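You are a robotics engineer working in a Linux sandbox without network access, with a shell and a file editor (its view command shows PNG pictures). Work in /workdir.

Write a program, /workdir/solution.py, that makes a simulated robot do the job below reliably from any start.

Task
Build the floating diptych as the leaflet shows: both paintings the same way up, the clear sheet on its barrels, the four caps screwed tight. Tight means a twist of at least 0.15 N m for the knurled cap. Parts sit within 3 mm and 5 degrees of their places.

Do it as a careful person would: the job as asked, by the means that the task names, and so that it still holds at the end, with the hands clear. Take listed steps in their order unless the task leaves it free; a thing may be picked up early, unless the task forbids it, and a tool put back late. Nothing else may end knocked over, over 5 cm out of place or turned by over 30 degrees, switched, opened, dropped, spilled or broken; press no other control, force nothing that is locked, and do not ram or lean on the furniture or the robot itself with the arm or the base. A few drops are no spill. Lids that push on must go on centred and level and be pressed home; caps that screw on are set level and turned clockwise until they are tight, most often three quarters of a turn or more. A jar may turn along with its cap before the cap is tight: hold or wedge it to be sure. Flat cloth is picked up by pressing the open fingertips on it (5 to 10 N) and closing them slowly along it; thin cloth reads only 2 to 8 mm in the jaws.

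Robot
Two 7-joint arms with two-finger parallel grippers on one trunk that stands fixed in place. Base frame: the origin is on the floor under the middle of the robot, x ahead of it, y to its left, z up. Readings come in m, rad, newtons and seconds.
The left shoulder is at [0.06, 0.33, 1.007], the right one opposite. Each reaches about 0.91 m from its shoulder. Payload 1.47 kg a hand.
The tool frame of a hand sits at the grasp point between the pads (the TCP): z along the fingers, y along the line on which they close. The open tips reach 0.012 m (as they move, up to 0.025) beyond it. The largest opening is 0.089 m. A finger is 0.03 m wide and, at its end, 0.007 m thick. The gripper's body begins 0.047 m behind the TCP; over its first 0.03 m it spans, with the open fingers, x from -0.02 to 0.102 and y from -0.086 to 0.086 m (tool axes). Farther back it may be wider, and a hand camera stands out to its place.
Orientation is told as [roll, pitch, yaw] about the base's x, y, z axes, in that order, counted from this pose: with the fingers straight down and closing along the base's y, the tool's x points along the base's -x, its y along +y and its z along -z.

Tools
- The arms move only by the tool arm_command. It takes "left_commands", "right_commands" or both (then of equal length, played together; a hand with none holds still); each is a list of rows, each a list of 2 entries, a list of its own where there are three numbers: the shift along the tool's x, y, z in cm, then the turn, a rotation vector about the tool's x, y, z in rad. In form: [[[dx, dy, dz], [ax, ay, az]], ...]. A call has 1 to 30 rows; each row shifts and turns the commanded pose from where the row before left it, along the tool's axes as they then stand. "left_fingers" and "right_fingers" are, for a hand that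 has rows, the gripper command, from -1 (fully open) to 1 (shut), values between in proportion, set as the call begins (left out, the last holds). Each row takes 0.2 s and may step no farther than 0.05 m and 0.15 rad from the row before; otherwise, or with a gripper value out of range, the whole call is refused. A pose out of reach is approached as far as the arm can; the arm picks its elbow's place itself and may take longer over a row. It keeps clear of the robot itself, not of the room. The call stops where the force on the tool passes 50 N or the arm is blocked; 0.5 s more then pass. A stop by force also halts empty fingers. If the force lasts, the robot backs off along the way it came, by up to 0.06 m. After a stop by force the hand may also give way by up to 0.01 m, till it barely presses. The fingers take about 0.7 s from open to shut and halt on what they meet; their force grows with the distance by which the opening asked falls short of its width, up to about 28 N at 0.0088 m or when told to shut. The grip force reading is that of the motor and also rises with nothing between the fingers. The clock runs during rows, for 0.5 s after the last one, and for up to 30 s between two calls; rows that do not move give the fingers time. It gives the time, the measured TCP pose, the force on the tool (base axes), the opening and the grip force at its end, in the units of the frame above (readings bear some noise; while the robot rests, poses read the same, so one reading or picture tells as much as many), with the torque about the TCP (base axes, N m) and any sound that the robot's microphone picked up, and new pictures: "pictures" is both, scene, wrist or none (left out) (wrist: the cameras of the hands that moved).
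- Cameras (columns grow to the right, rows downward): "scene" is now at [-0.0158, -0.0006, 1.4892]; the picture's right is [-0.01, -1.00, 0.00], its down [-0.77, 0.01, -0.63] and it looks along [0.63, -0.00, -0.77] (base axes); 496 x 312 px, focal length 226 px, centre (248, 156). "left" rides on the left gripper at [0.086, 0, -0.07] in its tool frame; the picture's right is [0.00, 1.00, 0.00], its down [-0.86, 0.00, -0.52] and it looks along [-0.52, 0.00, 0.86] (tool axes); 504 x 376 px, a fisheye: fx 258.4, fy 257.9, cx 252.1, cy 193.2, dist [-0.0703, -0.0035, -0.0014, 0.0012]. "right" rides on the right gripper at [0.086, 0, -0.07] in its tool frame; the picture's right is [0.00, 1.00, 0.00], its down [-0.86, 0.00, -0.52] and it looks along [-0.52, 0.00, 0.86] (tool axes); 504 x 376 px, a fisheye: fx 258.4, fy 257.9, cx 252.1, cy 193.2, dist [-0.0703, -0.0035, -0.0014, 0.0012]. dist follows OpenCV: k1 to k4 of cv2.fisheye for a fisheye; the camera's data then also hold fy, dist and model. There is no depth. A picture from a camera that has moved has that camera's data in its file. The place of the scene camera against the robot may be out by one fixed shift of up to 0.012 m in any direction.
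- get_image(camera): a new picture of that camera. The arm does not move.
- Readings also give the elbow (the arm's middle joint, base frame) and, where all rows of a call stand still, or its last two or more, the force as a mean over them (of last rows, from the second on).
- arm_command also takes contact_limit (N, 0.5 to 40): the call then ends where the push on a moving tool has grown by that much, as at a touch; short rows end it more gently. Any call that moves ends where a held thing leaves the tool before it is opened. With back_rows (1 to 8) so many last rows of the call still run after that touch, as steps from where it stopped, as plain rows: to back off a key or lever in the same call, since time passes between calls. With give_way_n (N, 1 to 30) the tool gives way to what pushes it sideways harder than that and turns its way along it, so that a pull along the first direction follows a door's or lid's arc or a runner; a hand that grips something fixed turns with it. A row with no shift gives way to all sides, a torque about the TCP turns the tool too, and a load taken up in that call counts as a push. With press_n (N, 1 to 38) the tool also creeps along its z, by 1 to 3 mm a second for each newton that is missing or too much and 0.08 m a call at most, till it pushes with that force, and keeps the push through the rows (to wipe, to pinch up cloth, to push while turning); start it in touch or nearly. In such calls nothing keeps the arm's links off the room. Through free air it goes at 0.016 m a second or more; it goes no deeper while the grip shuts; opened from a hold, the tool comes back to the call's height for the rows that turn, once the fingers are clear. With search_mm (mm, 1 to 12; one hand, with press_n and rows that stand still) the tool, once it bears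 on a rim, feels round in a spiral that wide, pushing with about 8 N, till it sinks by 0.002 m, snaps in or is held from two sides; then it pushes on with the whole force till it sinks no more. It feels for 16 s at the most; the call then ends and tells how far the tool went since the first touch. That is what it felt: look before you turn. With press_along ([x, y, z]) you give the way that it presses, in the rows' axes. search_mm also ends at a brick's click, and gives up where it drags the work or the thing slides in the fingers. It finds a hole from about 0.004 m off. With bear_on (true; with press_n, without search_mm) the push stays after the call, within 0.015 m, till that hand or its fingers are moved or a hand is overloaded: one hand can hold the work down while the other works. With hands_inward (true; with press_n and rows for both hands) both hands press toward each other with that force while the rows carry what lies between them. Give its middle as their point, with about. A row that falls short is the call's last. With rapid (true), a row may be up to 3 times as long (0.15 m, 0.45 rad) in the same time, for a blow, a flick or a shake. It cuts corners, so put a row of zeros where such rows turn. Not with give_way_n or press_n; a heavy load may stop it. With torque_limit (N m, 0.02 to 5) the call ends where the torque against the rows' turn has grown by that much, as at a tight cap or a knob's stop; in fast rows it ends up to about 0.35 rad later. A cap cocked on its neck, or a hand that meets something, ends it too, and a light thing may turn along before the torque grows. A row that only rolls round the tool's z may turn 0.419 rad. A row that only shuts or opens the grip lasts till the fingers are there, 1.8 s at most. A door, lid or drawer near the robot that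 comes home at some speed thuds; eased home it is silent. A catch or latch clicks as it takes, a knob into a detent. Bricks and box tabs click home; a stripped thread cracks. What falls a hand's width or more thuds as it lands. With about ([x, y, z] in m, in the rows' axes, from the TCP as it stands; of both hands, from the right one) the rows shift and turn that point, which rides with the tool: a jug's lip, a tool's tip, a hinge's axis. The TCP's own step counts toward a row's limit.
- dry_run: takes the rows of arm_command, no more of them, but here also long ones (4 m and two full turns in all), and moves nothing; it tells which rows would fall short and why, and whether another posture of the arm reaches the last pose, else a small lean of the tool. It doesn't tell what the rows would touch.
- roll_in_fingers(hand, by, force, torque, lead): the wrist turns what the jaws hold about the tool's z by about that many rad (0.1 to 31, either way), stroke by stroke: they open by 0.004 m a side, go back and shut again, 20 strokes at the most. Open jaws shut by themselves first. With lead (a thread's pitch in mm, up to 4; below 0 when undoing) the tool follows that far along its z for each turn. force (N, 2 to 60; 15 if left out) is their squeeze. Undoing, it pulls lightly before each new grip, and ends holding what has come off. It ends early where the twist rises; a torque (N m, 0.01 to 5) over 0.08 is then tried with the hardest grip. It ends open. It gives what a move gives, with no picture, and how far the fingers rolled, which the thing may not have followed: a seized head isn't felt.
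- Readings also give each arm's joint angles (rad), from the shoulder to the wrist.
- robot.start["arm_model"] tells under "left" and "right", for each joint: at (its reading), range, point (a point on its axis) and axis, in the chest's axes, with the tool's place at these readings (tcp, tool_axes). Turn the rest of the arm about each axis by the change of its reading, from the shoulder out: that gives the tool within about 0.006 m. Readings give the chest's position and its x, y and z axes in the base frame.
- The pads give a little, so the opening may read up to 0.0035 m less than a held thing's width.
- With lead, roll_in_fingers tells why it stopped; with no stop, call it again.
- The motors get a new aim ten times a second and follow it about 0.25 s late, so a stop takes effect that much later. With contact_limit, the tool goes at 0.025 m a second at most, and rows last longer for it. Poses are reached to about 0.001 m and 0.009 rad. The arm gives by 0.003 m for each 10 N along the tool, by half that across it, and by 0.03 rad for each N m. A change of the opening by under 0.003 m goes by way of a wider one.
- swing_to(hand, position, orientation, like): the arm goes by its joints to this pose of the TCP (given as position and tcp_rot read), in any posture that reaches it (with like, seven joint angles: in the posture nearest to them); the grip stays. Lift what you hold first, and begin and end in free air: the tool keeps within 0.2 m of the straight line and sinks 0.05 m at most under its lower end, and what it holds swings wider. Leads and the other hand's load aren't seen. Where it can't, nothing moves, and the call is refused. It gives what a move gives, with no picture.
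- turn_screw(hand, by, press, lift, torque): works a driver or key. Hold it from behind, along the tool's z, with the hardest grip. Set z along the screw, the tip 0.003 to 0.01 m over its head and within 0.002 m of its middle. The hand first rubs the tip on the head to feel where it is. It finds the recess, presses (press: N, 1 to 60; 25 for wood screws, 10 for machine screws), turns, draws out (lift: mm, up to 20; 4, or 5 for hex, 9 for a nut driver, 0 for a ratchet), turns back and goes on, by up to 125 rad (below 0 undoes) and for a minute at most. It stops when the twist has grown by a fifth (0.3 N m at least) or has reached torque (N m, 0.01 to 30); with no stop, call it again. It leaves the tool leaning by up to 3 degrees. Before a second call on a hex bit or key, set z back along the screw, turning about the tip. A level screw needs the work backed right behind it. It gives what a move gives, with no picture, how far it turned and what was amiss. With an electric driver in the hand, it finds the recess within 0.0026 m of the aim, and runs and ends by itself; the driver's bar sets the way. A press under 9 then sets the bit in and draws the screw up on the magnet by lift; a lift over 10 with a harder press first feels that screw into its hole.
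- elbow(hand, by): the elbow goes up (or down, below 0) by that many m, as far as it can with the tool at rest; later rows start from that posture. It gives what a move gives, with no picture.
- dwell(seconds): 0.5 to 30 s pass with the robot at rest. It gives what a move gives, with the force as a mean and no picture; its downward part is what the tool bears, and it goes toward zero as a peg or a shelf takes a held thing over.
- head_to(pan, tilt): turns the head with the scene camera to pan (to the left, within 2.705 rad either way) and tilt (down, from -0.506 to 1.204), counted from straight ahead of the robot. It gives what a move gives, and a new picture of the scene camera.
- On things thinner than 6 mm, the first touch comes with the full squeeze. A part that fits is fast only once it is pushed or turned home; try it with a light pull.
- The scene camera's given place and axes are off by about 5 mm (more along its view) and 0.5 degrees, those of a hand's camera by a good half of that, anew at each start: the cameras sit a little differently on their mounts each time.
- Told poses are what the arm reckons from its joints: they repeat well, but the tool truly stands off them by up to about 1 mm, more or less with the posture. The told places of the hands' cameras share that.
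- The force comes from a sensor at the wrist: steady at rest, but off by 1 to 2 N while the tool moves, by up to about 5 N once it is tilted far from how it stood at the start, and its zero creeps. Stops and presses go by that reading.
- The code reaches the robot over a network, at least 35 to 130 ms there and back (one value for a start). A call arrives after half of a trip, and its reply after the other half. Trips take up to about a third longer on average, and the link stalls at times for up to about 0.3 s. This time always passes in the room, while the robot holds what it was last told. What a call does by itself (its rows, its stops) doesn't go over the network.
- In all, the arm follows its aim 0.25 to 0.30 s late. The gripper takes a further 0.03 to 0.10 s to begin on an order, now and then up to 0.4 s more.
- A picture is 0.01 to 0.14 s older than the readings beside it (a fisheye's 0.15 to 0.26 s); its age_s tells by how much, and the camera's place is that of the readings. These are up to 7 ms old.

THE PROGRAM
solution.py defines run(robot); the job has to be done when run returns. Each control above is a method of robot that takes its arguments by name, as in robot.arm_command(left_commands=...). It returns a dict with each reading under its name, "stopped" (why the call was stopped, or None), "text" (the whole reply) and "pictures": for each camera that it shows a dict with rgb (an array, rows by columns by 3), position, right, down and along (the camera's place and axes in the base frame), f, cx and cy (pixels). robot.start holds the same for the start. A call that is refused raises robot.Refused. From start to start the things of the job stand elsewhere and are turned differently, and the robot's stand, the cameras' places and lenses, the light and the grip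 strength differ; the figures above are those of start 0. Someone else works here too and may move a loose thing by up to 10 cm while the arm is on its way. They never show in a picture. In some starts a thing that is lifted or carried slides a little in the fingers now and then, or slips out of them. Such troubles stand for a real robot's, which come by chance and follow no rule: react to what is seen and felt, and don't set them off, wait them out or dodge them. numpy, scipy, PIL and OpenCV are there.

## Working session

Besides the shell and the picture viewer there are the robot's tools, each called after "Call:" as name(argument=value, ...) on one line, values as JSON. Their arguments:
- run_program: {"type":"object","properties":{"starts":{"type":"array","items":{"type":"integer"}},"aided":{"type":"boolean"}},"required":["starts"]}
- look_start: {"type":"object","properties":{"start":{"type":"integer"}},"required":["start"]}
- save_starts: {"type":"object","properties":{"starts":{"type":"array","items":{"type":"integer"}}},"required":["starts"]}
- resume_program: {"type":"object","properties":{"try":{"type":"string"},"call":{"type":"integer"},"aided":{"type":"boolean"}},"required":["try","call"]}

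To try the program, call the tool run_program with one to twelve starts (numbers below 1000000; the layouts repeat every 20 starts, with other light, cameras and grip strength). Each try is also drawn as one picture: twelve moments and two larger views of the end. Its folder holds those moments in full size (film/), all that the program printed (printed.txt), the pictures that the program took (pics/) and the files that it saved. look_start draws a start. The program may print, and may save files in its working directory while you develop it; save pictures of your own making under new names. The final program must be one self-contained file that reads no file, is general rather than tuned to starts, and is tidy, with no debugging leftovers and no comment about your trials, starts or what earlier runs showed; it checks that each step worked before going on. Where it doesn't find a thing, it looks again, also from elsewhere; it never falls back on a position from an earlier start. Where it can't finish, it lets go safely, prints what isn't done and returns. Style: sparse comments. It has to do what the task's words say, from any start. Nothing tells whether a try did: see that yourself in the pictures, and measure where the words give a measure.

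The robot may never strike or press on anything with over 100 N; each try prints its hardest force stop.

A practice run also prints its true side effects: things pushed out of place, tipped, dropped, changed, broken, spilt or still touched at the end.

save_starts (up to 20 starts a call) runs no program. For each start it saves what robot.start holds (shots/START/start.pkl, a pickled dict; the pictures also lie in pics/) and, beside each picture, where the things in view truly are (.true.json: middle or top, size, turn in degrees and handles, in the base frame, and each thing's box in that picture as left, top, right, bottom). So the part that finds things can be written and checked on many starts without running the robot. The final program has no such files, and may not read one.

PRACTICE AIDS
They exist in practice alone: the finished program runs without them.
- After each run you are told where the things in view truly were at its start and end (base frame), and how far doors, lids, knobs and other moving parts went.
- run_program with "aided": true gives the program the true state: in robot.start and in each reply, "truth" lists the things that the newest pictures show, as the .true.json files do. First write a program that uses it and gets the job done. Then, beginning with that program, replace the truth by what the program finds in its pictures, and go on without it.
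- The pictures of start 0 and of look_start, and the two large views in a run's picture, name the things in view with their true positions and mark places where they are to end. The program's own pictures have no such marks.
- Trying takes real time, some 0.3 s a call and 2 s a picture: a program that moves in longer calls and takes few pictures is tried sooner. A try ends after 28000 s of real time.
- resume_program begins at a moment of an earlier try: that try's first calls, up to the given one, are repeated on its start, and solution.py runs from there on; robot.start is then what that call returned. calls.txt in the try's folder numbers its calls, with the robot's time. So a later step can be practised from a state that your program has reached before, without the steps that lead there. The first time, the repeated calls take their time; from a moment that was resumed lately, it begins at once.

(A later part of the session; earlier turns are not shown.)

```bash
        found = fit([view], outline, place, spread, (5, 3, 2))
        log("seated?", part.name, (found.pose.p - place.p) * 1000, rotvec(found.pose.R @ place.R.T) * 57.3, round(found.share, 2), found.count)
        return found.good(0.5, 9) and apart(found.pose.p, place.p) < 0.002 and found.pose.angle_to(place) < 0.035

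    def install(self, name, seat):
        for _ in range(4):
            part, plan = self.approach(name, seat)
            self.pick(part, plan)
            if plan.direct:
                break
            self.put_aside()
        else:
            raise Mishap(f"the {name} can't be brought into a good grip")
        self.insert(seat)
        if not self.is_seated(plan.arm, part, seat):
            if part.kind is not PAINTING:
                self.scene.sightings = []
            raise Mishap(f"the {name} is not on its seat")
        self.scene.forget(part)
        self.scene.seats.append(Part(part.kind, seat, name))
EOF
cat > src/70_sheet.py <<'EOF'

    # -------- the sheet

    def notch(self, arm, sheet, back=0.0):
        """The tool pose whose slanted fingers cradle the sheet's short edge on that arm's side."""
        z, upper = unit(np.array([0, -arm.sign, -1.0])), unit(np.array([0, -arm.sign, 1.0]))
        p = EY * arm.sign * (SHEET[1] - BITE) + EZ * SHEET[2] - z * (fingertip(NOTCH) + back) - upper * NOTCH / 2
        return sheet @ Pose(p, np.stack([EX, np.cross(z, EX), z], 1))

    def carry_sheet(self, shift, turn=0.0, **options):
        """Shifts both hands, and turns them about the point between them."""
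        middle, turn = (self.left.aim.p + self.right.aim.p) / 2, rot(EZ * turn)
        goals = {arm: Pose(middle + shift + turn @ (arm.aim.p - middle), turn @ arm.aim.R) for arm in (self.left, self.right)}
        stopped = move(goals, **options)
        if stopped and "as much as was asked" not in stopped:
            if min(self.left.width, self.right.width) < NOTCH - SQUEEZE + 0.001:
                raise Mishap("the sheet slipped out")
            move(goals, **options)

    def between_hands(self):
        left, right = self.left.pose.p, self.right.pose.p
        return Pose.flat((left + right) / 2, heading(left - right) - PI / 2)

    def see_sheet(self, guess):
        views = [arm.look() for arm in (self.left, self.right)]
        found = fit(views, sheet_outline, guess, [0.004, 0.004, 0.002, 0.01, 0.02, 0.03], (10, 6, 3, 2))
        log("see_sheet", (found.pose.p - guess.p) * 1000, rotvec(found.pose.R @ guess.R.T) * 1000, round(found.share, 2), found.count, [((f.pose.p - found.pose.p) * 1000, round(f.share, 2)) for f in (fit([v], sheet_outline, found.pose, level_spread(0.003, 1e-5, 0.005), (3, 2)) for v in views)])
        if not found.good(0.5, 40):
            raise Mishap("the sheet is not where it was expected")
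        return views, found.pose

    def take_sheet(self):
        scene, arms = self.scene, (self.left, self.right)
        self.find_sheet([scene.sheet])
        for arm in arms:
            arm.travel(self.notch(arm, scene.sheet, 0.05), NOTCH + 0.018)
        move({arm: self.notch(arm, scene.sheet, 0.045) for arm in arms}, rest=2)
        scene.sheet = self.see_sheet(scene.sheet)[1].levelled()
        move({arm: self.notch(arm, scene.sheet, 0.03) for arm in arms})
        if move({arm: self.notch(arm, scene.sheet) for arm in arms}, shift=0.005, contact_limit=5):
            move({arm: self.notch(arm, scene.sheet, 0.045) for arm in arms})
            raise Mishap("the fingers met something at the sheet")
        self.sheet_held = True
        play({arm: [arm.aim] for arm in arms}, NOTCH - SQUEEZE, rest=3)
        if min(arm.width for arm in arms) < NOTCH - SQUEEZE + 0.001:
            raise Mishap("the fingers missed the sheet")
        return self.between_hands().inverse() @ scene.sheet

    def release_sheet(self):
        arms = (self.left, self.right)
        play({arm: [arm.aim] for arm in arms}, NOTCH + 0.008, rest=3)
        move({arm: arm.aim @ Pose.flat([0, 0, -0.045]) for arm in arms}, shift=0.015)
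        self.sheet_held = False

    def return_sheet(self):
        """Lays a sheet that won't go on back on its block."""
        home, here = self.scene.sheet, self.between_hands()
        try:
            self.carry_sheet(EZ * max(0.0, home.p[2] + 0.045 - here.p[2]))
            self.carry_sheet((home.p - here.p) * [1, 1, 0], wrap(home.yaw - here.yaw), shift=0.025)
            self.carry_sheet(-EZ * 0.05, shift=0.005, contact_limit=3)
        except Mishap:
            pass
        self.release_sheet()

    def lay_sheet(self):
        scene = self.scene
        grip = self.take_sheet()
        over_studs = STUD_HEIGHT + SHEET[2] + 0.008
        self.carry_sheet(EZ * 0.03, shift=0.015)
        for attempt in range(4):
            sheet = self.between_hands() @ grip
            shift = (scene.plaque.p - sheet.p) * [1, 1, 0]
            self.carry_sheet(shift, wrap(scene.plaque.yaw - sheet.yaw), shift=0.025)
            self.carry_sheet(EZ * (scene.plaque.p[2] + over_studs - sheet.p[2]), shift=0.015, rest=2, contact_limit=4)
            views, sheet = self.see_sheet(self.between_hands() @ grip)
            grip = self.between_hands().inverse() @ sheet
            plaque = fit(views, plaque_outline, scene.plaque, level_spread(0.002, 0.001, 0.015), (5, 3, 2), blur=1e-3)
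            log("sheet over plaque", (plaque.pose.p - scene.plaque.p) * 1000, round(plaque.pose.yaw, 4), round(plaque.share, 2), plaque.count, "off", (sheet.p - plaque.pose.p) * 1000, round(sheet.yaw - plaque.pose.yaw, 4))
            if not plaque.good(0.4, 30):
                raise Mishap("the plaque is not under the sheet")
            scene.plaque = Pose(np.r_[plaque.pose.p[:2], scene.plaque.p[2]], plaque.pose.R)
            if max(apart(sheet.at(stud), scene.plaque.at(stud)) for stud in STUDS) < 0.0008 + 0.0003 * attempt:
                break
        seat_height = scene.plaque.p[2] + BARREL_H + SHEET[2]
        centre = self.between_hands().p
        for x, y in SHEET_PROBES:
            self.carry_sheet((centre - self.between_hands().p + [x, y, 0]) * [1, 1, 0])
            self.carry_sheet(EZ * (seat_height - 0.003 - (self.between_hands() @ grip).p[2]), shift=0.004, contact_limit=3)
            short = (self.between_hands() @ grip).p[2] - seat_height
            log("sheet down", x, y, round(short * 1000, 1))
            if short < 0.005:
                break
            self.carry_sheet(EZ * 0.004)
        else:
            raise Mishap("the sheet won't go over the studs")
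        self.release_sheet()
        scene.sheet_on = True

    def check_sheet(self):
        scene = self.scene
        view = self.view_of(self.use(self.right), scene.plaque.p, scene.plaque.yaw, 0.13)
        scene.track_plaque(view, self.load_hulls(self.right))
        place = scene.plaque.moved(EZ * (BARREL_H + SHEET[2]))
        found = fit([view], sheet_outline, place, [0.004, 0.004, 0.005, 0.05, 0.05, 0.03], (8, 5, 3, 2))
        log("sheet seated?", (found.pose.p - place.p) * 1000, rotvec(found.pose.R @ place.R.T) * 57.3, round(found.share, 2), found.count)
        return found.good(0.5, 40) and apart(found.pose.p, place.p) < 0.003 and found.pose.p[2] < place.p[2] + 0.004, found.pose

    def install_sheet(self):
        self.lay_sheet()
        seated, pose = self.check_sheet()
        if not seated:
            self.scene.sheet, self.scene.sheet_on = pose, False
            raise Mishap("the sheet doesn't lie on the barrels")

    # -------- the caps

    def tighten(self, seat):
        scene, options = self.scene, []
        for arm, twist in itertools.product((self.right, self.left), (0.0, -0.6, 0.6)):
            cap = scene.plaque @ seat
            tool = arm.posed(cap.p + EZ * (fingertip(CAP.width) + CAP.tip_height + 0.001 - CAP.half[2]), np.zeros(3), twist)
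            if arm.reaches(tool) and arm.reaches(tool.moved(EZ * 0.04)):
                options.append((abs(twist) + 2 * (arm is self.left), arm, tool))
        if not options:
            raise Stuck("a cap is out of reach")
        _, arm, tool = min(options, key=lambda option: option[0])
        self.use(arm).travel(tool.moved(EZ * 0.055), CAP.opening)
        view = arm.look()
        moved = scene.track_plaque(view, self.load_hulls(arm))
        if moved is None:
            self.refind_plaque(arm)
        if moved is None or moved > 0.01:
            raise Mishap("the plaque has moved")
        arm.settle(Pose(np.r_[(scene.plaque @ seat).p[:2], tool.p[2] + 0.015], tool.R))
        if arm.lower(arm.pose.p[2] - tool.p[2], force=5) and arm.pose.p[2] > tool.p[2] + 0.003:
            raise Mishap("the fingers met something at the cap")
        rolled = 0.0
        for _ in range(4):
            reply = self.robot.roll_in_fingers(hand=arm.side, by=15, force=20, torque=TIGHT, lead=THREAD_LEAD_MM)
            arm.read(reply)
            arm.aim = arm.pose
            log("roll", arm.side, arm.pose.p, reply["clock"], log.extra(reply))
            if "torque asked" in reply["text"]:
                break
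        else:
            raise Mishap("the cap turns without getting tight")
        arm.let_go(CAP.opening)
        seat.p[2] -= THREAD_LENGTH
        self.is_seated(arm, Part(CAP, seat, "cap"), seat)
        self.tight += 1

    def build(self):
        self.get_bearings()
        for name, y in POCKET_Y.items():
            seat = Pose.flat([0, y, CANVAS[2] - 2 * POCKET[2]])
            self.attempt(f"setting the {name} painting", self.install, name, seat, tries=8)
        for stud in STUDS:
            self.attempt("setting a barrel", self.install, "barrel", Pose.flat(stud + EZ * BARREL_H / 2), tries=8)
        self.attempt("laying the sheet", self.install_sheet)
        for stud in STUDS:
            seat = Pose.flat(stud + EZ * (BARREL_H + 2 * SHEET[2] + THREAD_LENGTH + CAP_H / 2))
            self.attempt("setting a cap", self.install, "cap", seat, tries=8)
            self.attempt("tightening a cap", self.tighten, seat)

    def stand_clear(self):
        self.free_hands()
        for arm in (self.left, self.right):
            if self.scene.leaflet is not None:
                arm.travel(arm.home, FULL_OPENING)


def run(robot):
    job = Job(robot)
    try:
        job.build()
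        print("The diptych is built.")
    except (Stuck, robot.Refused) as trouble:
        print(f"Not finished, stopped at {trouble}.")
    try:
        job.stand_clear()
    except (Mishap, robot.Refused) as trouble:
        print(f"The hands could not be taken all the way back: {trouble}.")
    log.truth("end")
EOF
python - <<'EOF'
s=open('/workdir/src/10_head.py').read()
s=s.replace('TIGHT = 0.25\n','''TIGHT = 0.25
BITE, SQUEEZE = 0.018, 0.004
NOTCH = (BITE + 2 * SHEET[2]) / math.sqrt(2)
SHEET_PROBES = [(0.0, 0.0)] + [(r * math.cos(a), r * math.sin(a)) for r in (0.0013, 0.0026) for a in np.arange(6) * PI / 3]
''')
open('/workdir/src/10_head.py','w').write(s)
s=open('/workdir/src/60_job.py').read()
s=s.replace('        self.hold = None\n        self.surveys','        self.hold = None\n        self.sheet_held = False\n        self.surveys')
s=s.replace('''        hold = self.hold
        if hold and abs''','''        if self.sheet_held:
            self.return_sheet()
        hold = self.hold
        if hold and abs''')
s=s.replace("arm.points(pose, opening)).min()","arm.points(pose, opening or arm.width)).min()")
open('/workdir/src/60_job.py','w').write(s)
s=open('/workdir/src/70_sheet.py').read()
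s=s.replace('def carry_sheet(self, shift, turn','def carry_sheet(self, way, turn').replace('middle + shift + turn','middle + way + turn')
s=s.replace('''            shift = (scene.plaque.p - sheet.p) * [1, 1, 0]
            self.carry_sheet(shift, wrap''','''            self.carry_sheet((scene.plaque.p - sheet.p) * [1, 1, 0], wrap''').replace('        rolled = 0.0\n','')
open('/workdir/src/70_sheet.py','w').write(s)
EOF
cat > src/debug.py <<'EOF'


import pickle, re, time, traceback
np.set_printoptions(precision=4, suppress=True, linewidth=250)


class _Log:
    def __init__(self):
        self.file, self.count, self.state, self.calls = None, 0, {}, 0

    def fmt(self, a):
        if isinstance(a, np.ndarray):
            return "[" + " ".join(("%.1f" if np.abs(a).max() > 1.3 else "%.4f") % x for x in a.ravel()) + "]"
        if isinstance(a, (list, tuple)):
            return "(" + " ".join(map(self.fmt, a)) + ")"
        return "%.4g" % a if isinstance(a, float) else str(a)

    def __call__(self, *a):
        self.file = self.file or open("log.txt", "w")
        print("%d" % self.calls, *map(self.fmt, a), file=self.file, flush=True)

    def picture(self, arm, reply):
        self.count += 1
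        s = arm.scene
        state = {k: (getattr(s, k).p, getattr(s, k).R) for k in ("plaque", "board", "leaflet", "sheet") if getattr(s, k) is not None}
        pickle.dump((reply["pictures"][arm.side], {k: v for k, v in reply.items() if k != "pictures"}, arm.side, arm.mount, state, (arm.pose.p, arm.pose.R, arm.width)), open("p_%d.pkl" % self.count, "wb"))
        self("   pic", self.count, arm.side)

    def extra(self, reply):
        return [l[:260] for l in reply["text"].split("\n") if not re.match(r"(left_|right_|chest|head|clock|right joints allow|left joints allow)", l)]

    def truth(self, tag):
        self(tag, "cpu %.0f" % time.process_time())


log = _Log()
_run = run


class _Counted:
    def __init__(self, robot):
        self._robot = robot

    def __getattr__(self, name):
        thing = getattr(self._robot, name)
        if name in ("start", "Refused"):
            return thing

        def call(**k):
            reply = thing(**k)
            log.calls += 1
            for line in reply["text"].split("\n"):
                if re.search("sound|heard|thud|click|crack", line):
                    log("SOUND", line[:200])
            return reply
        return call


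def run(robot):
    try:
        _run(_Counted(robot))
    except Exception:
        log("CRASH", traceback.format_exc())
        print("CRASH", traceback.format_exc()[-300:])
EOF
cat > build.py <<'EOF'
import glob,re,sys
src=''.join(open(f).read() for f in sorted(glob.glob('/workdir/src/[1-8]0_*.py')))
if 'final' in sys.argv:
    src=''.join(l for l in src.splitlines(True) if not re.match(r'\s*log[(.]',l))
else:
    src+=open('/workdir/src/debug.py').read()
compile(src,'solution.py','exec'); open('/workdir/solution.py','w').write(src); print(len(src.splitlines()),'lines')
EOF
python build.py && python -m pyflakes solution.py 2>&1 | head
```

```text
1618 lines
python3.13: No module named pyflakes
```

```bash
cd /workdir && ls -la . src && wc -l src/*.py && cat build.py && cat src/10_head.py src/20_view.py
```

```text
.:
total 168
drwxr-xr-x  8 agent agent  4096 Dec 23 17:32 .
drwxr-xr-x 22 root  root   4096 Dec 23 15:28 ..
-rw-r--r--  1 agent agent   377 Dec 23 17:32 build.py
-rw-r--r--  1 agent agent   321 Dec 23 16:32 ds.py
-rw-r--r--  1 agent agent   748 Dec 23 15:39 mont.py
-rw-r--r--  1 agent agent  2149 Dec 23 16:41 mounts.pkl
drwxr-xr-x  2 agent agent  4096 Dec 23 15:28 pics
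drwxr-xr-x 20 agent agent  4096 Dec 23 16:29 runs
drwxr-xr-x 22 agent agent  4096 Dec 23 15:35 shots
-rw-r--r--  1 agent agent 78918 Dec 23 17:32 solution.py
drwxr-xr-x  2 agent agent  4096 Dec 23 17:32 src
drwxr-xr-x  3 agent agent  4096 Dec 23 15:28 start0
-rw-r--r--  1 agent agent   693 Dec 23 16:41 t1.py
-rw-r--r--  1 agent agent  2524 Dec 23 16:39 t2.py
-rw-r--r--  1 agent agent   831 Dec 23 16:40 t3.py
-rw-r--r--  1 agent agent   866 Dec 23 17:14 t4.py
-rw-r--r--  1 agent agent  1636 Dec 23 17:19 t5.py
-rw-r--r--  1 agent agent  2221 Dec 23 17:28 t6.py
-rw-r--r--  1 agent agent  1462 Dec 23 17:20 t7.py
-rw-r--r--  1 agent agent  1136 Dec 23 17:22 t8.py
-rw-r--r--  1 agent agent   576 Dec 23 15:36 tr.py
drwxr-xr-x  2 agent agent  4096 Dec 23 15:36 v
-rw-r--r--  1 agent agent  1745 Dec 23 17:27 vt.py

src:
total 124
drwxr-xr-x 2 agent agent  4096 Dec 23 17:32 .
drwxr-xr-x 8 agent agent  4096 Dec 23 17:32 ..
-rw-r--r-- 1 agent agent  5732 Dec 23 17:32 10_head.py
-rw-r--r-- 1 agent agent 12481 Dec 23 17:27 20_view.py
-rw-r--r-- 1 agent agent  4891 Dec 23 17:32 30_shapes.py
-rw-r--r-- 1 agent agent  9571 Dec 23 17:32 40_scene.py
-rw-r--r-- 1 agent agent  9790 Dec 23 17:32 50_arm.py
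-rw-r--r-- 1 agent agent 24764 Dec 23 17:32 60_job.py
-rw-r--r-- 1 agent agent  9543 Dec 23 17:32 70_sheet.py
-rw-r--r-- 1 agent agent  1857 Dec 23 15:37 base0.py
-rw-r--r-- 1 agent agent  5224 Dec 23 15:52 base1.py
-rw-r--r-- 1 agent agent  1443 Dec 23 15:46 cam.py
-rw-r--r-- 1 agent agent  2146 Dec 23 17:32 debug.py
  179 src/10_head.py
  244 src/20_view.py
  121 src/30_shapes.py
  174 src/40_scene.py
  189 src/50_arm.py
  465 src/60_job.py
  182 src/70_sheet.py
   41 src/base0.py
  103 src/base1.py
   28 src/cam.py
   64 src/debug.py
 1790 total
import glob,re,sys
src=''.join(open(f).read() for f in sorted(glob.glob('/workdir/src/[1-8]0_*.py')))
if 'final' in sys.argv:
    src=''.join(l for l in src.splitlines(True) if not re.match(r'\s*log[(.]',l))
else:
    src+=open('/workdir/src/debug.py').read()
compile(src,'solution.py','exec'); open('/workdir/solution.py','w').write(src); print(len(src.splitlines()),'lines')
"""Builds the floating diptych: paintings, spacer barrels, clear sheet, knurled caps.

Poses come from fitting the things' outlines to pictures of the hand cameras, whose mounts
are first calibrated on the plaque. One hand fetches each small part; both carry the sheet.
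"""
import copy
import functools
import itertools
import math
from dataclasses import dataclass
from typing import Callable

import cv2
import numpy as np
from scipy.ndimage import gaussian_filter1d, maximum_filter
from scipy.spatial.transform import Rotation

cv2.setNumThreads(1)

PI = math.pi
EX, EY, EZ = np.eye(3)

# The kit, in metres. Boxes are given by half sizes; the plaque's x points to the paintings' skies.
KIT = {"summer": 1, "evening": 1, "barrel": 4, "cap": 4}
PLAQUE = np.array([0.080, 0.110, 0.009])
POCKET = np.array([0.046, 0.029, 0.002])
POCKET_Y = {"summer": 0.037, "evening": -0.037}
STUDS = [np.array([x, y, 0.0]) for x in (0.06, -0.06) for y in (0.09, -0.09)]
STUD_HEIGHT = 0.033
CANVAS = np.array([0.045, 0.028, 0.0075])
BORDER = 0.002
SHEET = np.array([0.080, 0.110, 0.002])
BOARD = np.array([0.165, 0.440, 0.0045])
BARREL_R, BARREL_BORE, BARREL_H = 0.0095, 0.0033, 0.022
CAP_R, CAP_H = 0.0125, 0.014
THREAD_LENGTH, THREAD_LEAD_MM = 0.003, 0.8
LEAFLET_HALF_WIDTH, LEAFLET_HEIGHT, LEAFLET_DEPTH, LEAFLET_LEAN = 0.21, 0.265, 0.195, 0.48
TABLE_GUESS = 0.74

FULL_OPENING = 0.0889
CRUISE = 0.07
TIGHT = 0.25
BITE, SQUEEZE = 0.018, 0.004
NOTCH = (BITE + 2 * SHEET[2]) / math.sqrt(2)
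SHEET_PROBES = [(0.0, 0.0)] + [(r * math.cos(a), r * math.sin(a)) for r in (0.0013, 0.0026) for a in np.arange(6) * PI / 3]


class Mishap(Exception):
    """A step went wrong and can be tried again."""


class Stuck(Exception):
    """The job can't be finished."""


# ---------------------------------------------------------------- geometry

def rot(vector):
    return cv2.Rodrigues(np.asarray(vector, float))[0]


def rotvec(matrix):
    return Rotation.from_matrix(matrix).as_rotvec()


def norm(v):
    return np.linalg.norm(v, axis=-1)


def unit(v):
    return v / (norm(v)[..., None] + 1e-12)


def wrap(angle):
    return (angle + PI) % (2 * PI) - PI


def heading(v):
    return math.atan2(v[1], v[0])


def apart(a, b):
    return math.hypot(a[0] - b[0], a[1] - b[1])


def corners(half):
    return np.array(list(itertools.product((-1, 1), repeat=3))) * half


def turn_between(a, b):
    """The shortest rotation vector from one unit vector to another."""
    return unit(np.cross(a, b)) * math.acos(np.clip(a @ b, -1, 1))


def yaws(middle, count, step):
    return [rot(EZ * (middle + k * step)) for k in range(-count, count + 1)]


def tool_axes(facing, pitch=0.0):
    """Fingers down and the camera toward facing; pitch raises the camera's side."""
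    return rot(EZ * facing) @ rot(-EY * pitch) @ np.diag([1.0, -1.0, -1.0])


@dataclass
class Pose:
    p: np.ndarray
    R: np.ndarray

    @staticmethod
    def flat(p, yaw=0.0):
        return Pose(np.array(p, float), rot(EZ * yaw))

    def __matmul__(self, other):
        return Pose(self.at(other.p), self.R @ other.R)

    def at(self, local):
        return self.p + np.asarray(local) @ self.R.T

    def local(self, points):
        return (np.asarray(points) - self.p) @ self.R

    def inverse(self):
        return Pose(-self.p @ self.R, self.R.T)

    def moved(self, shift):
        return Pose(self.p + shift, self.R)

    def levelled(self):
        return Pose(self.p, rot(turn_between(self.R[:, 2], EZ)) @ self.R)

    def toward(self, other, share):
        return Pose(self.p + share * (other.p - self.p), self.R @ rot(share * rotvec(self.R.T @ other.R)))

    def angle_to(self, other):
        return float(norm(rotvec(self.R.T @ other.R)))

    @property
    def yaw(self):
        return heading(self.R[:, 0])

    @property
    def tilt(self):
        return math.acos(min(1.0, abs(self.R[2, 2])))


def solid(pose, half, round_=False):
    """A box, or a cylinder along z, as a function that gives the distance of points from it."""
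    def distance(points):
        q = np.abs(pose.local(points))
        beyond = np.stack([norm(q[..., :2]), q[..., 2]], -1) - half[1:] if round_ else q - half
        return norm(np.maximum(beyond, 0)) + np.minimum(beyond.max(-1), 0)
    return distance


def fingertip(width):
    """How far the fingertips reach beyond the TCP at this opening."""
    return float(np.interp(width, [0, 0.012, 0.025, 0.04, 0.056, 0.07, 0.089],
                           [0.0245, 0.0254, 0.0254, 0.0245, 0.022, 0.0189, 0.0124]))


def finger_blocks(width):
    """The fingers and their links as (low, high) corners in tool axes."""
    tip, half = fingertip(width), width / 2
    return [(np.minimum(a, b), np.maximum(a, b)) for s in (-1, 1) for a, b in (
        ([-0.015, s * half, tip - 0.012], [0.015, s * (half + 0.0075), tip]),
        ([-0.016, s * half, tip - 0.05], [0.016, s * (half + 0.011), tip - 0.012]),
        ([-0.018, s * half, tip - 0.07], [0.018, s * (half + 0.026), tip - 0.042]),
        ([-0.018, s * half, -0.085], [0.018, s * (half + 0.046), tip - 0.06]))]


@functools.lru_cache(maxsize=None)
def hand_points(*widths):
    """Points that fill the hand, with its fingers at these openings, in tool axes."""
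    blocks = [(low, high, 0.012 if high[2] > -0.02 else 0.025) for w in widths for low, high in finger_blocks(w)]
    blocks += [([-0.022, -0.046, -0.15], [0.04, 0.046, -0.047], 0.035),
               ([0.04, -0.025, -0.105], [0.104, 0.025, -0.047], 0.025),
               ([-0.042, -0.042, -0.30], [0.042, 0.042, -0.12], 0.045)]
    return np.array([point for low, high, step in blocks for point in itertools.product(
        *(np.linspace(a, b, math.ceil((b - a) / step) + 1) for a, b in zip(low, high)))])


# ---------------------------------------------------------------- pictures

class View:
    """A picture with its camera. The mount is the camera's true offset from its told pose."""

    def __init__(self, picture, mount=None, tool=None, width=None):
        self.image = picture["rgb"].astype(np.float32)
        u, _, vt = np.linalg.svd(np.array([picture[k] for k in ("right", "down", "along")], float).T)
        self.told = Pose(np.array(picture["position"], float), u @ vt)
        self.focal = np.array([picture["f"], picture.get("fy", picture["f"])])
        self.centre = np.array([picture["cx"], picture["cy"]]) - 0.5
        self.dist = picture.get("dist")
        self.tool, self.width = tool, width
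        self.set_mount(np.zeros(6) if mount is None else mount)
        self.clear = np.ones(self.image.shape[:2], np.uint8)
        if tool is not None:
            self.hide_hand()
        self.clear[[0, -1], :] = self.clear[:, [0, -1]] = 0

    def set_mount(self, mount):
        self.eye = self.told @ Pose(mount[:3], rot(mount[3:]))

    def hide_hand(self):
        rows, columns = np.indices(self.clear.shape)
        self.clear[np.hypot(columns - self.centre[0], rows - self.centre[1]) > 0.99 * self.focal[0]] = 0
        self.clear[int(self.centre[1] + 0.53 * self.focal[1]):] = 0
        for low, high in finger_blocks(self.width):
            self.hide(self.tool.at((low + high) / 2 + corners((high - low) / 2)))

    def hide(self, points):
        """Leaves out the part of the picture that the hull of these points covers."""
        hull = cv2.convexHull(np.clip(self.project(points), -2000, 2000).round().astype(np.int32))
        cv2.fillConvexPoly(self.clear, hull, 0)

    def without(self, hulls):
        view = copy.copy(self)
        view.clear = self.clear.copy()
        for points in hulls:
            view.hide(points)
        return view

    def project(self, points):
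        q = self.eye.local(points)
        if self.dist is None:
            return q[..., :2] / np.maximum(q[..., 2:], 1e-3) * self.focal + self.centre
        radius = np.hypot(q[..., 0], q[..., 1]) + 1e-12
        angle = np.minimum(np.arctan2(radius, q[..., 2]), 1.6)
        bent = angle * np.polyval([*self.dist[::-1], 1], angle ** 2)
        return q[..., :2] * (bent / radius)[..., None] * self.focal + self.centre

    def slide(self, point, z):
        """The point at height z that lies on the same line of sight."""
        ray = np.asarray(point) - self.eye.p
        return self.eye.p + ray * (z - self.eye.p[2]) / ray[..., 2:]

    def sample(self, uv):
        """Colours at these pixel places (an array of rows), and whether each is unhidden."""
        uv = uv.astype(np.float32)
        return (cv2.remap(self.image, uv, None, cv2.INTER_LINEAR),
                cv2.remap(self.clear, uv, None, cv2.INTER_NEAREST) > 0)

    def laid_flat(self, middle, half_count, step):
        """The picture on the level plane through middle; rows run along x and columns along y."""
        x, y = (np.arange(-n, n + 1) * step for n in half_count)
        uv = self.project(middle + np.stack(np.broadcast_arrays(x[:, None], y, 0.0), -1))
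        colours, clear = self.sample(cv2.resize(uv, None, fx=2, fy=2))
        clear = cv2.erode(clear.astype(np.float32), np.ones((5, 5)))[::2, ::2]
        return cv2.resize(colours, uv.shape[1::-1], interpolation=cv2.INTER_AREA), clear


# ---------------------------------------------------------------- fitting outlines

LIGHT = np.array([0.3, 0.5, 0.2])
WARM = np.array([1.0, 0.0, -1.0])
GOLD = np.array([0.5, 0.5, -1.0])
GREEN = np.array([-0.6, 1.4, -0.6])
ANY = np.zeros(3)


def edge(points, along, outward, tint):
    """Outline samples: place, direction, the side on which the tint falls off, and the tint."""
    return np.stack(np.broadcast_arrays(points, along, outward, tint), 1)


def sides(half):
    """A rectangle's sides as (outward normal, its distance, direction, half length)."""
    return [(s * n, half[i], t, half[1 - i]) for i, (n, t) in enumerate(((EX, EY), (EY, EX))) for s in (-1, 1)]


def line(middle, along, half, outward, tint, spacing):
    steps = np.linspace(-half, half, max(2, round(2 * half / spacing) + 1))
    return edge(middle + steps[:, None] * along, along, outward, tint)


def ring(centre, radius, tint, count, dark_inside=False):
    angle = np.arange(count) * 2 * PI / count
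    out = np.stack([np.cos(angle), np.sin(angle), 0 * angle], 1)
    return edge(centre + radius * out, np.cross(EZ, out), -out if dark_inside else out, tint)


def box_outline(eye, half, tint, spacing, top=None):
    """A box from above: the foot of each side that faces the camera, else its top edge."""
    top = half[2] if top is None else top
    return [line(n * d + EZ * (top - 2 * half[2] * (eye @ n > d)), t, length - spacing / 2, n, tint, spacing)
            for n, d, t, length in sides(half)]


def turned_outline(eye, profile, tint, count):
    """The silhouette of a round part, from the (radius, height) corners of its profile."""
    sight = unit(eye)
    u = unit(np.cross(sight, EZ + [1e-3, 2e-3, 0]))
    angle = np.arange(72) * PI / 36
    out = np.stack([np.cos(angle), np.sin(angle), 0 * angle], 1)
    rims = np.concatenate([radius * out + height * EZ for radius, height in profile])
    flat = (rims - eye) @ np.stack([u, np.cross(sight, u)], 1) / ((eye - rims) @ sight)[:, None]
    order = cv2.convexHull((flat * 1e3).astype(np.float32), returnPoints=False).ravel()
    order = np.r_[order, order[0]]
    run = np.r_[0, np.cumsum(norm(np.diff(flat[order], axis=0)))]
    points = np.stack([np.interp(np.arange(count) * run[-1] / count, run, c) for c in rims[order].T], 1)
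    along = np.roll(points, -1, 0) - np.roll(points, 1, 0)
    return [edge(points, unit(along), unit(points), tint)]


@dataclass
class Fit:
    pose: Pose
    share: float
    count: int
    error: np.ndarray
    mount: np.ndarray = None

    def good(self, share=0.6, count=12):
        return self.share >= share and self.count >= count


def find_edges(view, pose, outline, reach):
    """Looks across each outline sample for the strongest edge within reach pixels."""
    samples = np.concatenate(outline(pose.local(view.eye.p)))
    local, tint = samples[:, 0], samples[:, 3]
    uv = view.project(pose.at(local))
    along = unit(view.project(pose.at(local + 1e-4 * samples[:, 1])) - uv)
    normal = along[:, ::-1] * [1, -1]
    normal *= np.sign(((view.project(pose.at(local + 1e-4 * samples[:, 2])) - uv) * normal).sum(1))[:, None]
    steps = np.arange(-reach - 2, reach + 2.01, 0.5)
    across = uv[:, None] + steps[:, None] * normal[:, None]
    colours, clear = zip(*(view.sample(across + k * along[:, None]) for k in (-1, 0, 1)))
    colours, clear = np.mean(colours, 0), clear[1]
    slope = -gaussian_filter1d(colours, 1.5, axis=1, order=1, mode="nearest") * 2
    fall = np.where(tint.any(1)[:, None], (slope * tint[:, None]).sum(-1), norm(slope) * 0.6)
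    fall /= colours.mean((1, 2))[:, None] + 25
    peak = np.zeros_like(clear)
    peak[:, 1:-1] = (fall[:, 1:-1] >= fall[:, :-2]) & (fall[:, 1:-1] > fall[:, 2:])
    merit = np.minimum(fall, 0.12) * np.exp(-0.5 * (steps / reach) ** 2) * (peak & clear & (np.abs(steps) <= reach))
    rows, best = np.arange(len(uv)), np.clip(np.argmax(merit, 1), 1, len(steps) - 2)
    before, at, after = (fall[rows, best + k] for k in (-1, 0, 1))
    offset = steps[best] + 0.25 * (before - after) / np.minimum(before - 2 * at + after, -1e-9)
    weight = np.clip((at - 0.008) / 0.03, 0, 1) * (merit[rows, best] > 0)
    usable = clear[:, np.abs(steps) <= 2.5].all(1)
    found = uv + np.clip(offset, -reach, reach)[:, None] * normal
    return local[usable], normal[usable], found[usable], weight[usable], tint[usable].any(1)


def fit(views, outline, start, spread, reaches=(6, 3, 2), axes=np.eye(3), mount=None, blur=0.25):
    """Fits a pose to the pictures, within the spread (shift, then turn) about the start.

    With a mount given, the camera's mount is fitted as well. A last unknown takes up the
    blur that widens bright shapes.
    """
    prior = np.r_[spread, blur, [0.005] * 3 + [0.01] * 3 if mount is not None else []]
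    x, pose = np.zeros(len(prior)), start
    weight = residual = np.zeros(0)
    normal_matrix = np.diag(prior ** -2)
    for reach in reaches:
        seen = [find_edges(view, pose, outline, reach) for view in views]
        if sum(len(s[0]) for s in seen) < 4:
            return Fit(start, 0.0, 0, prior[:6], mount)
        for _ in range(4):
            rows, residual = [], []
            for view, (local, normal, found, _, signed) in zip(views, seen):
                points = pose.at(local)
                uv = view.project(points)
                g = np.stack([((view.project(points + 1e-5 * e) - uv) * normal).sum(1) for e in np.eye(3)], 1) / 1e-5
                row = [g @ axes, np.cross(points - pose.p, g) @ axes, signed[:, None]]
                if mount is not None:
                    row += [-g @ view.eye.R, -np.cross(points - view.eye.p, g) @ view.eye.R]
                rows.append(np.hstack(row))
                residual.append(((found - uv) * normal).sum(1) - x[6] * signed)
            jacobian, residual = np.vstack(rows), np.concatenate(residual)
            weight = np.concatenate([s[3] for s in seen])
            robust = weight / (1 + (residual / (0.22 * reach)) ** 2) / 0.5 ** 2
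            normal_matrix = jacobian.T @ (jacobian * robust[:, None]) + np.diag(prior ** -2)
            x += np.linalg.solve(normal_matrix, jacobian.T @ (robust * residual) - x / prior ** 2)
            pose = Pose(start.p + axes @ x[:3], rot(axes @ x[3:6]) @ start.R)
            if mount is not None:
                for view in views:
                    view.set_mount(mount + x[7:])
    agree = (np.abs(residual) < 0.9) & (weight > 0.15)
    error = np.sqrt(np.diag(np.linalg.inv(normal_matrix)))[:6]
    return Fit(pose, float(agree.mean()), int(agree.sum()), error, None if mount is None else mount + x[7:])


def level_spread(shift, height, turn):
    return [shift, shift, height, 1e-5, 1e-5, turn]


def search(view, outline, middle, half, step, turns, count=1, least=0.15, top=0.0):
    """Slides an outline over the picture, laid flat at top over middle; gives (score, pose) pairs."""
    shapes, level = [], middle + EZ * top
    for turn in turns:
        pose = Pose(middle, turn)
        samples = np.concatenate(outline(pose.local(view.eye.p)))
        points = pose.at(samples[:, 0])
        flat = view.slide(points, level[2])
        along, outward = (view.slide(points + 1e-4 * samples[:, k] @ pose.R.T, level[2]) - flat for k in (1, 2))
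        normal = np.cross(along, EZ)
        normal *= np.sign((normal * outward).sum(1))[:, None]
        sector = np.round(np.arctan2(normal[:, 1], normal[:, 0]) * 8 / PI).astype(int) % 16
        shapes.append((np.round((flat - middle)[:, :2] / step).astype(int), sector, samples[:, 3]))
    margin = np.max([np.abs(offsets).max(0) for offsets, _, _ in shapes], 0)
    inner = np.round(np.broadcast_to(half, 2) / step).astype(int)
    colours, clear = view.laid_flat(level, inner + margin, step)
    slopes = np.stack(np.gradient(colours, axis=(0, 1)), 2) / (colours.mean(-1) + 25)[..., None, None]
    slopes *= clear[..., None, None]
    responses, size = {}, 2 * inner + 1
    best, best_turn = np.full(size, -1.0, np.float32), np.zeros(size, int)
    for index, shape in enumerate(shapes):
        total, seen = np.zeros((2, *size), np.float32)
        for offset, sector, tint in zip(*shape):
            key = sector, tuple(tint)
            if key not in responses:
                fall = -(slopes[:, :, 0] * math.cos(sector * PI / 8) + slopes[:, :, 1] * math.sin(sector * PI / 8))
                fall = fall @ tint if tint.any() else norm(fall) * 0.6
                responses[key] = (fall / (np.abs(fall) + 0.03)).astype(np.float32)
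            window = tuple(slice(a, a + n) for a, n in zip(offset + margin, size))
            total += responses[key][window]
            seen += clear[window]
        score = total / np.maximum(seen, 0.7 * len(shape[0]))
        best_turn[score > best] = index
        best = np.maximum(best, score)
    tops = np.argwhere((best >= maximum_filter(best, int(margin.min()) | 1)) & (best > least))
    tops = sorted(map(tuple, tops), key=lambda at: -best[at])[:count]
    return [(float(best[at]), Pose(middle + np.r_[(at - inner) * step, 0], turns[best_turn[at]])) for at in tops]
```

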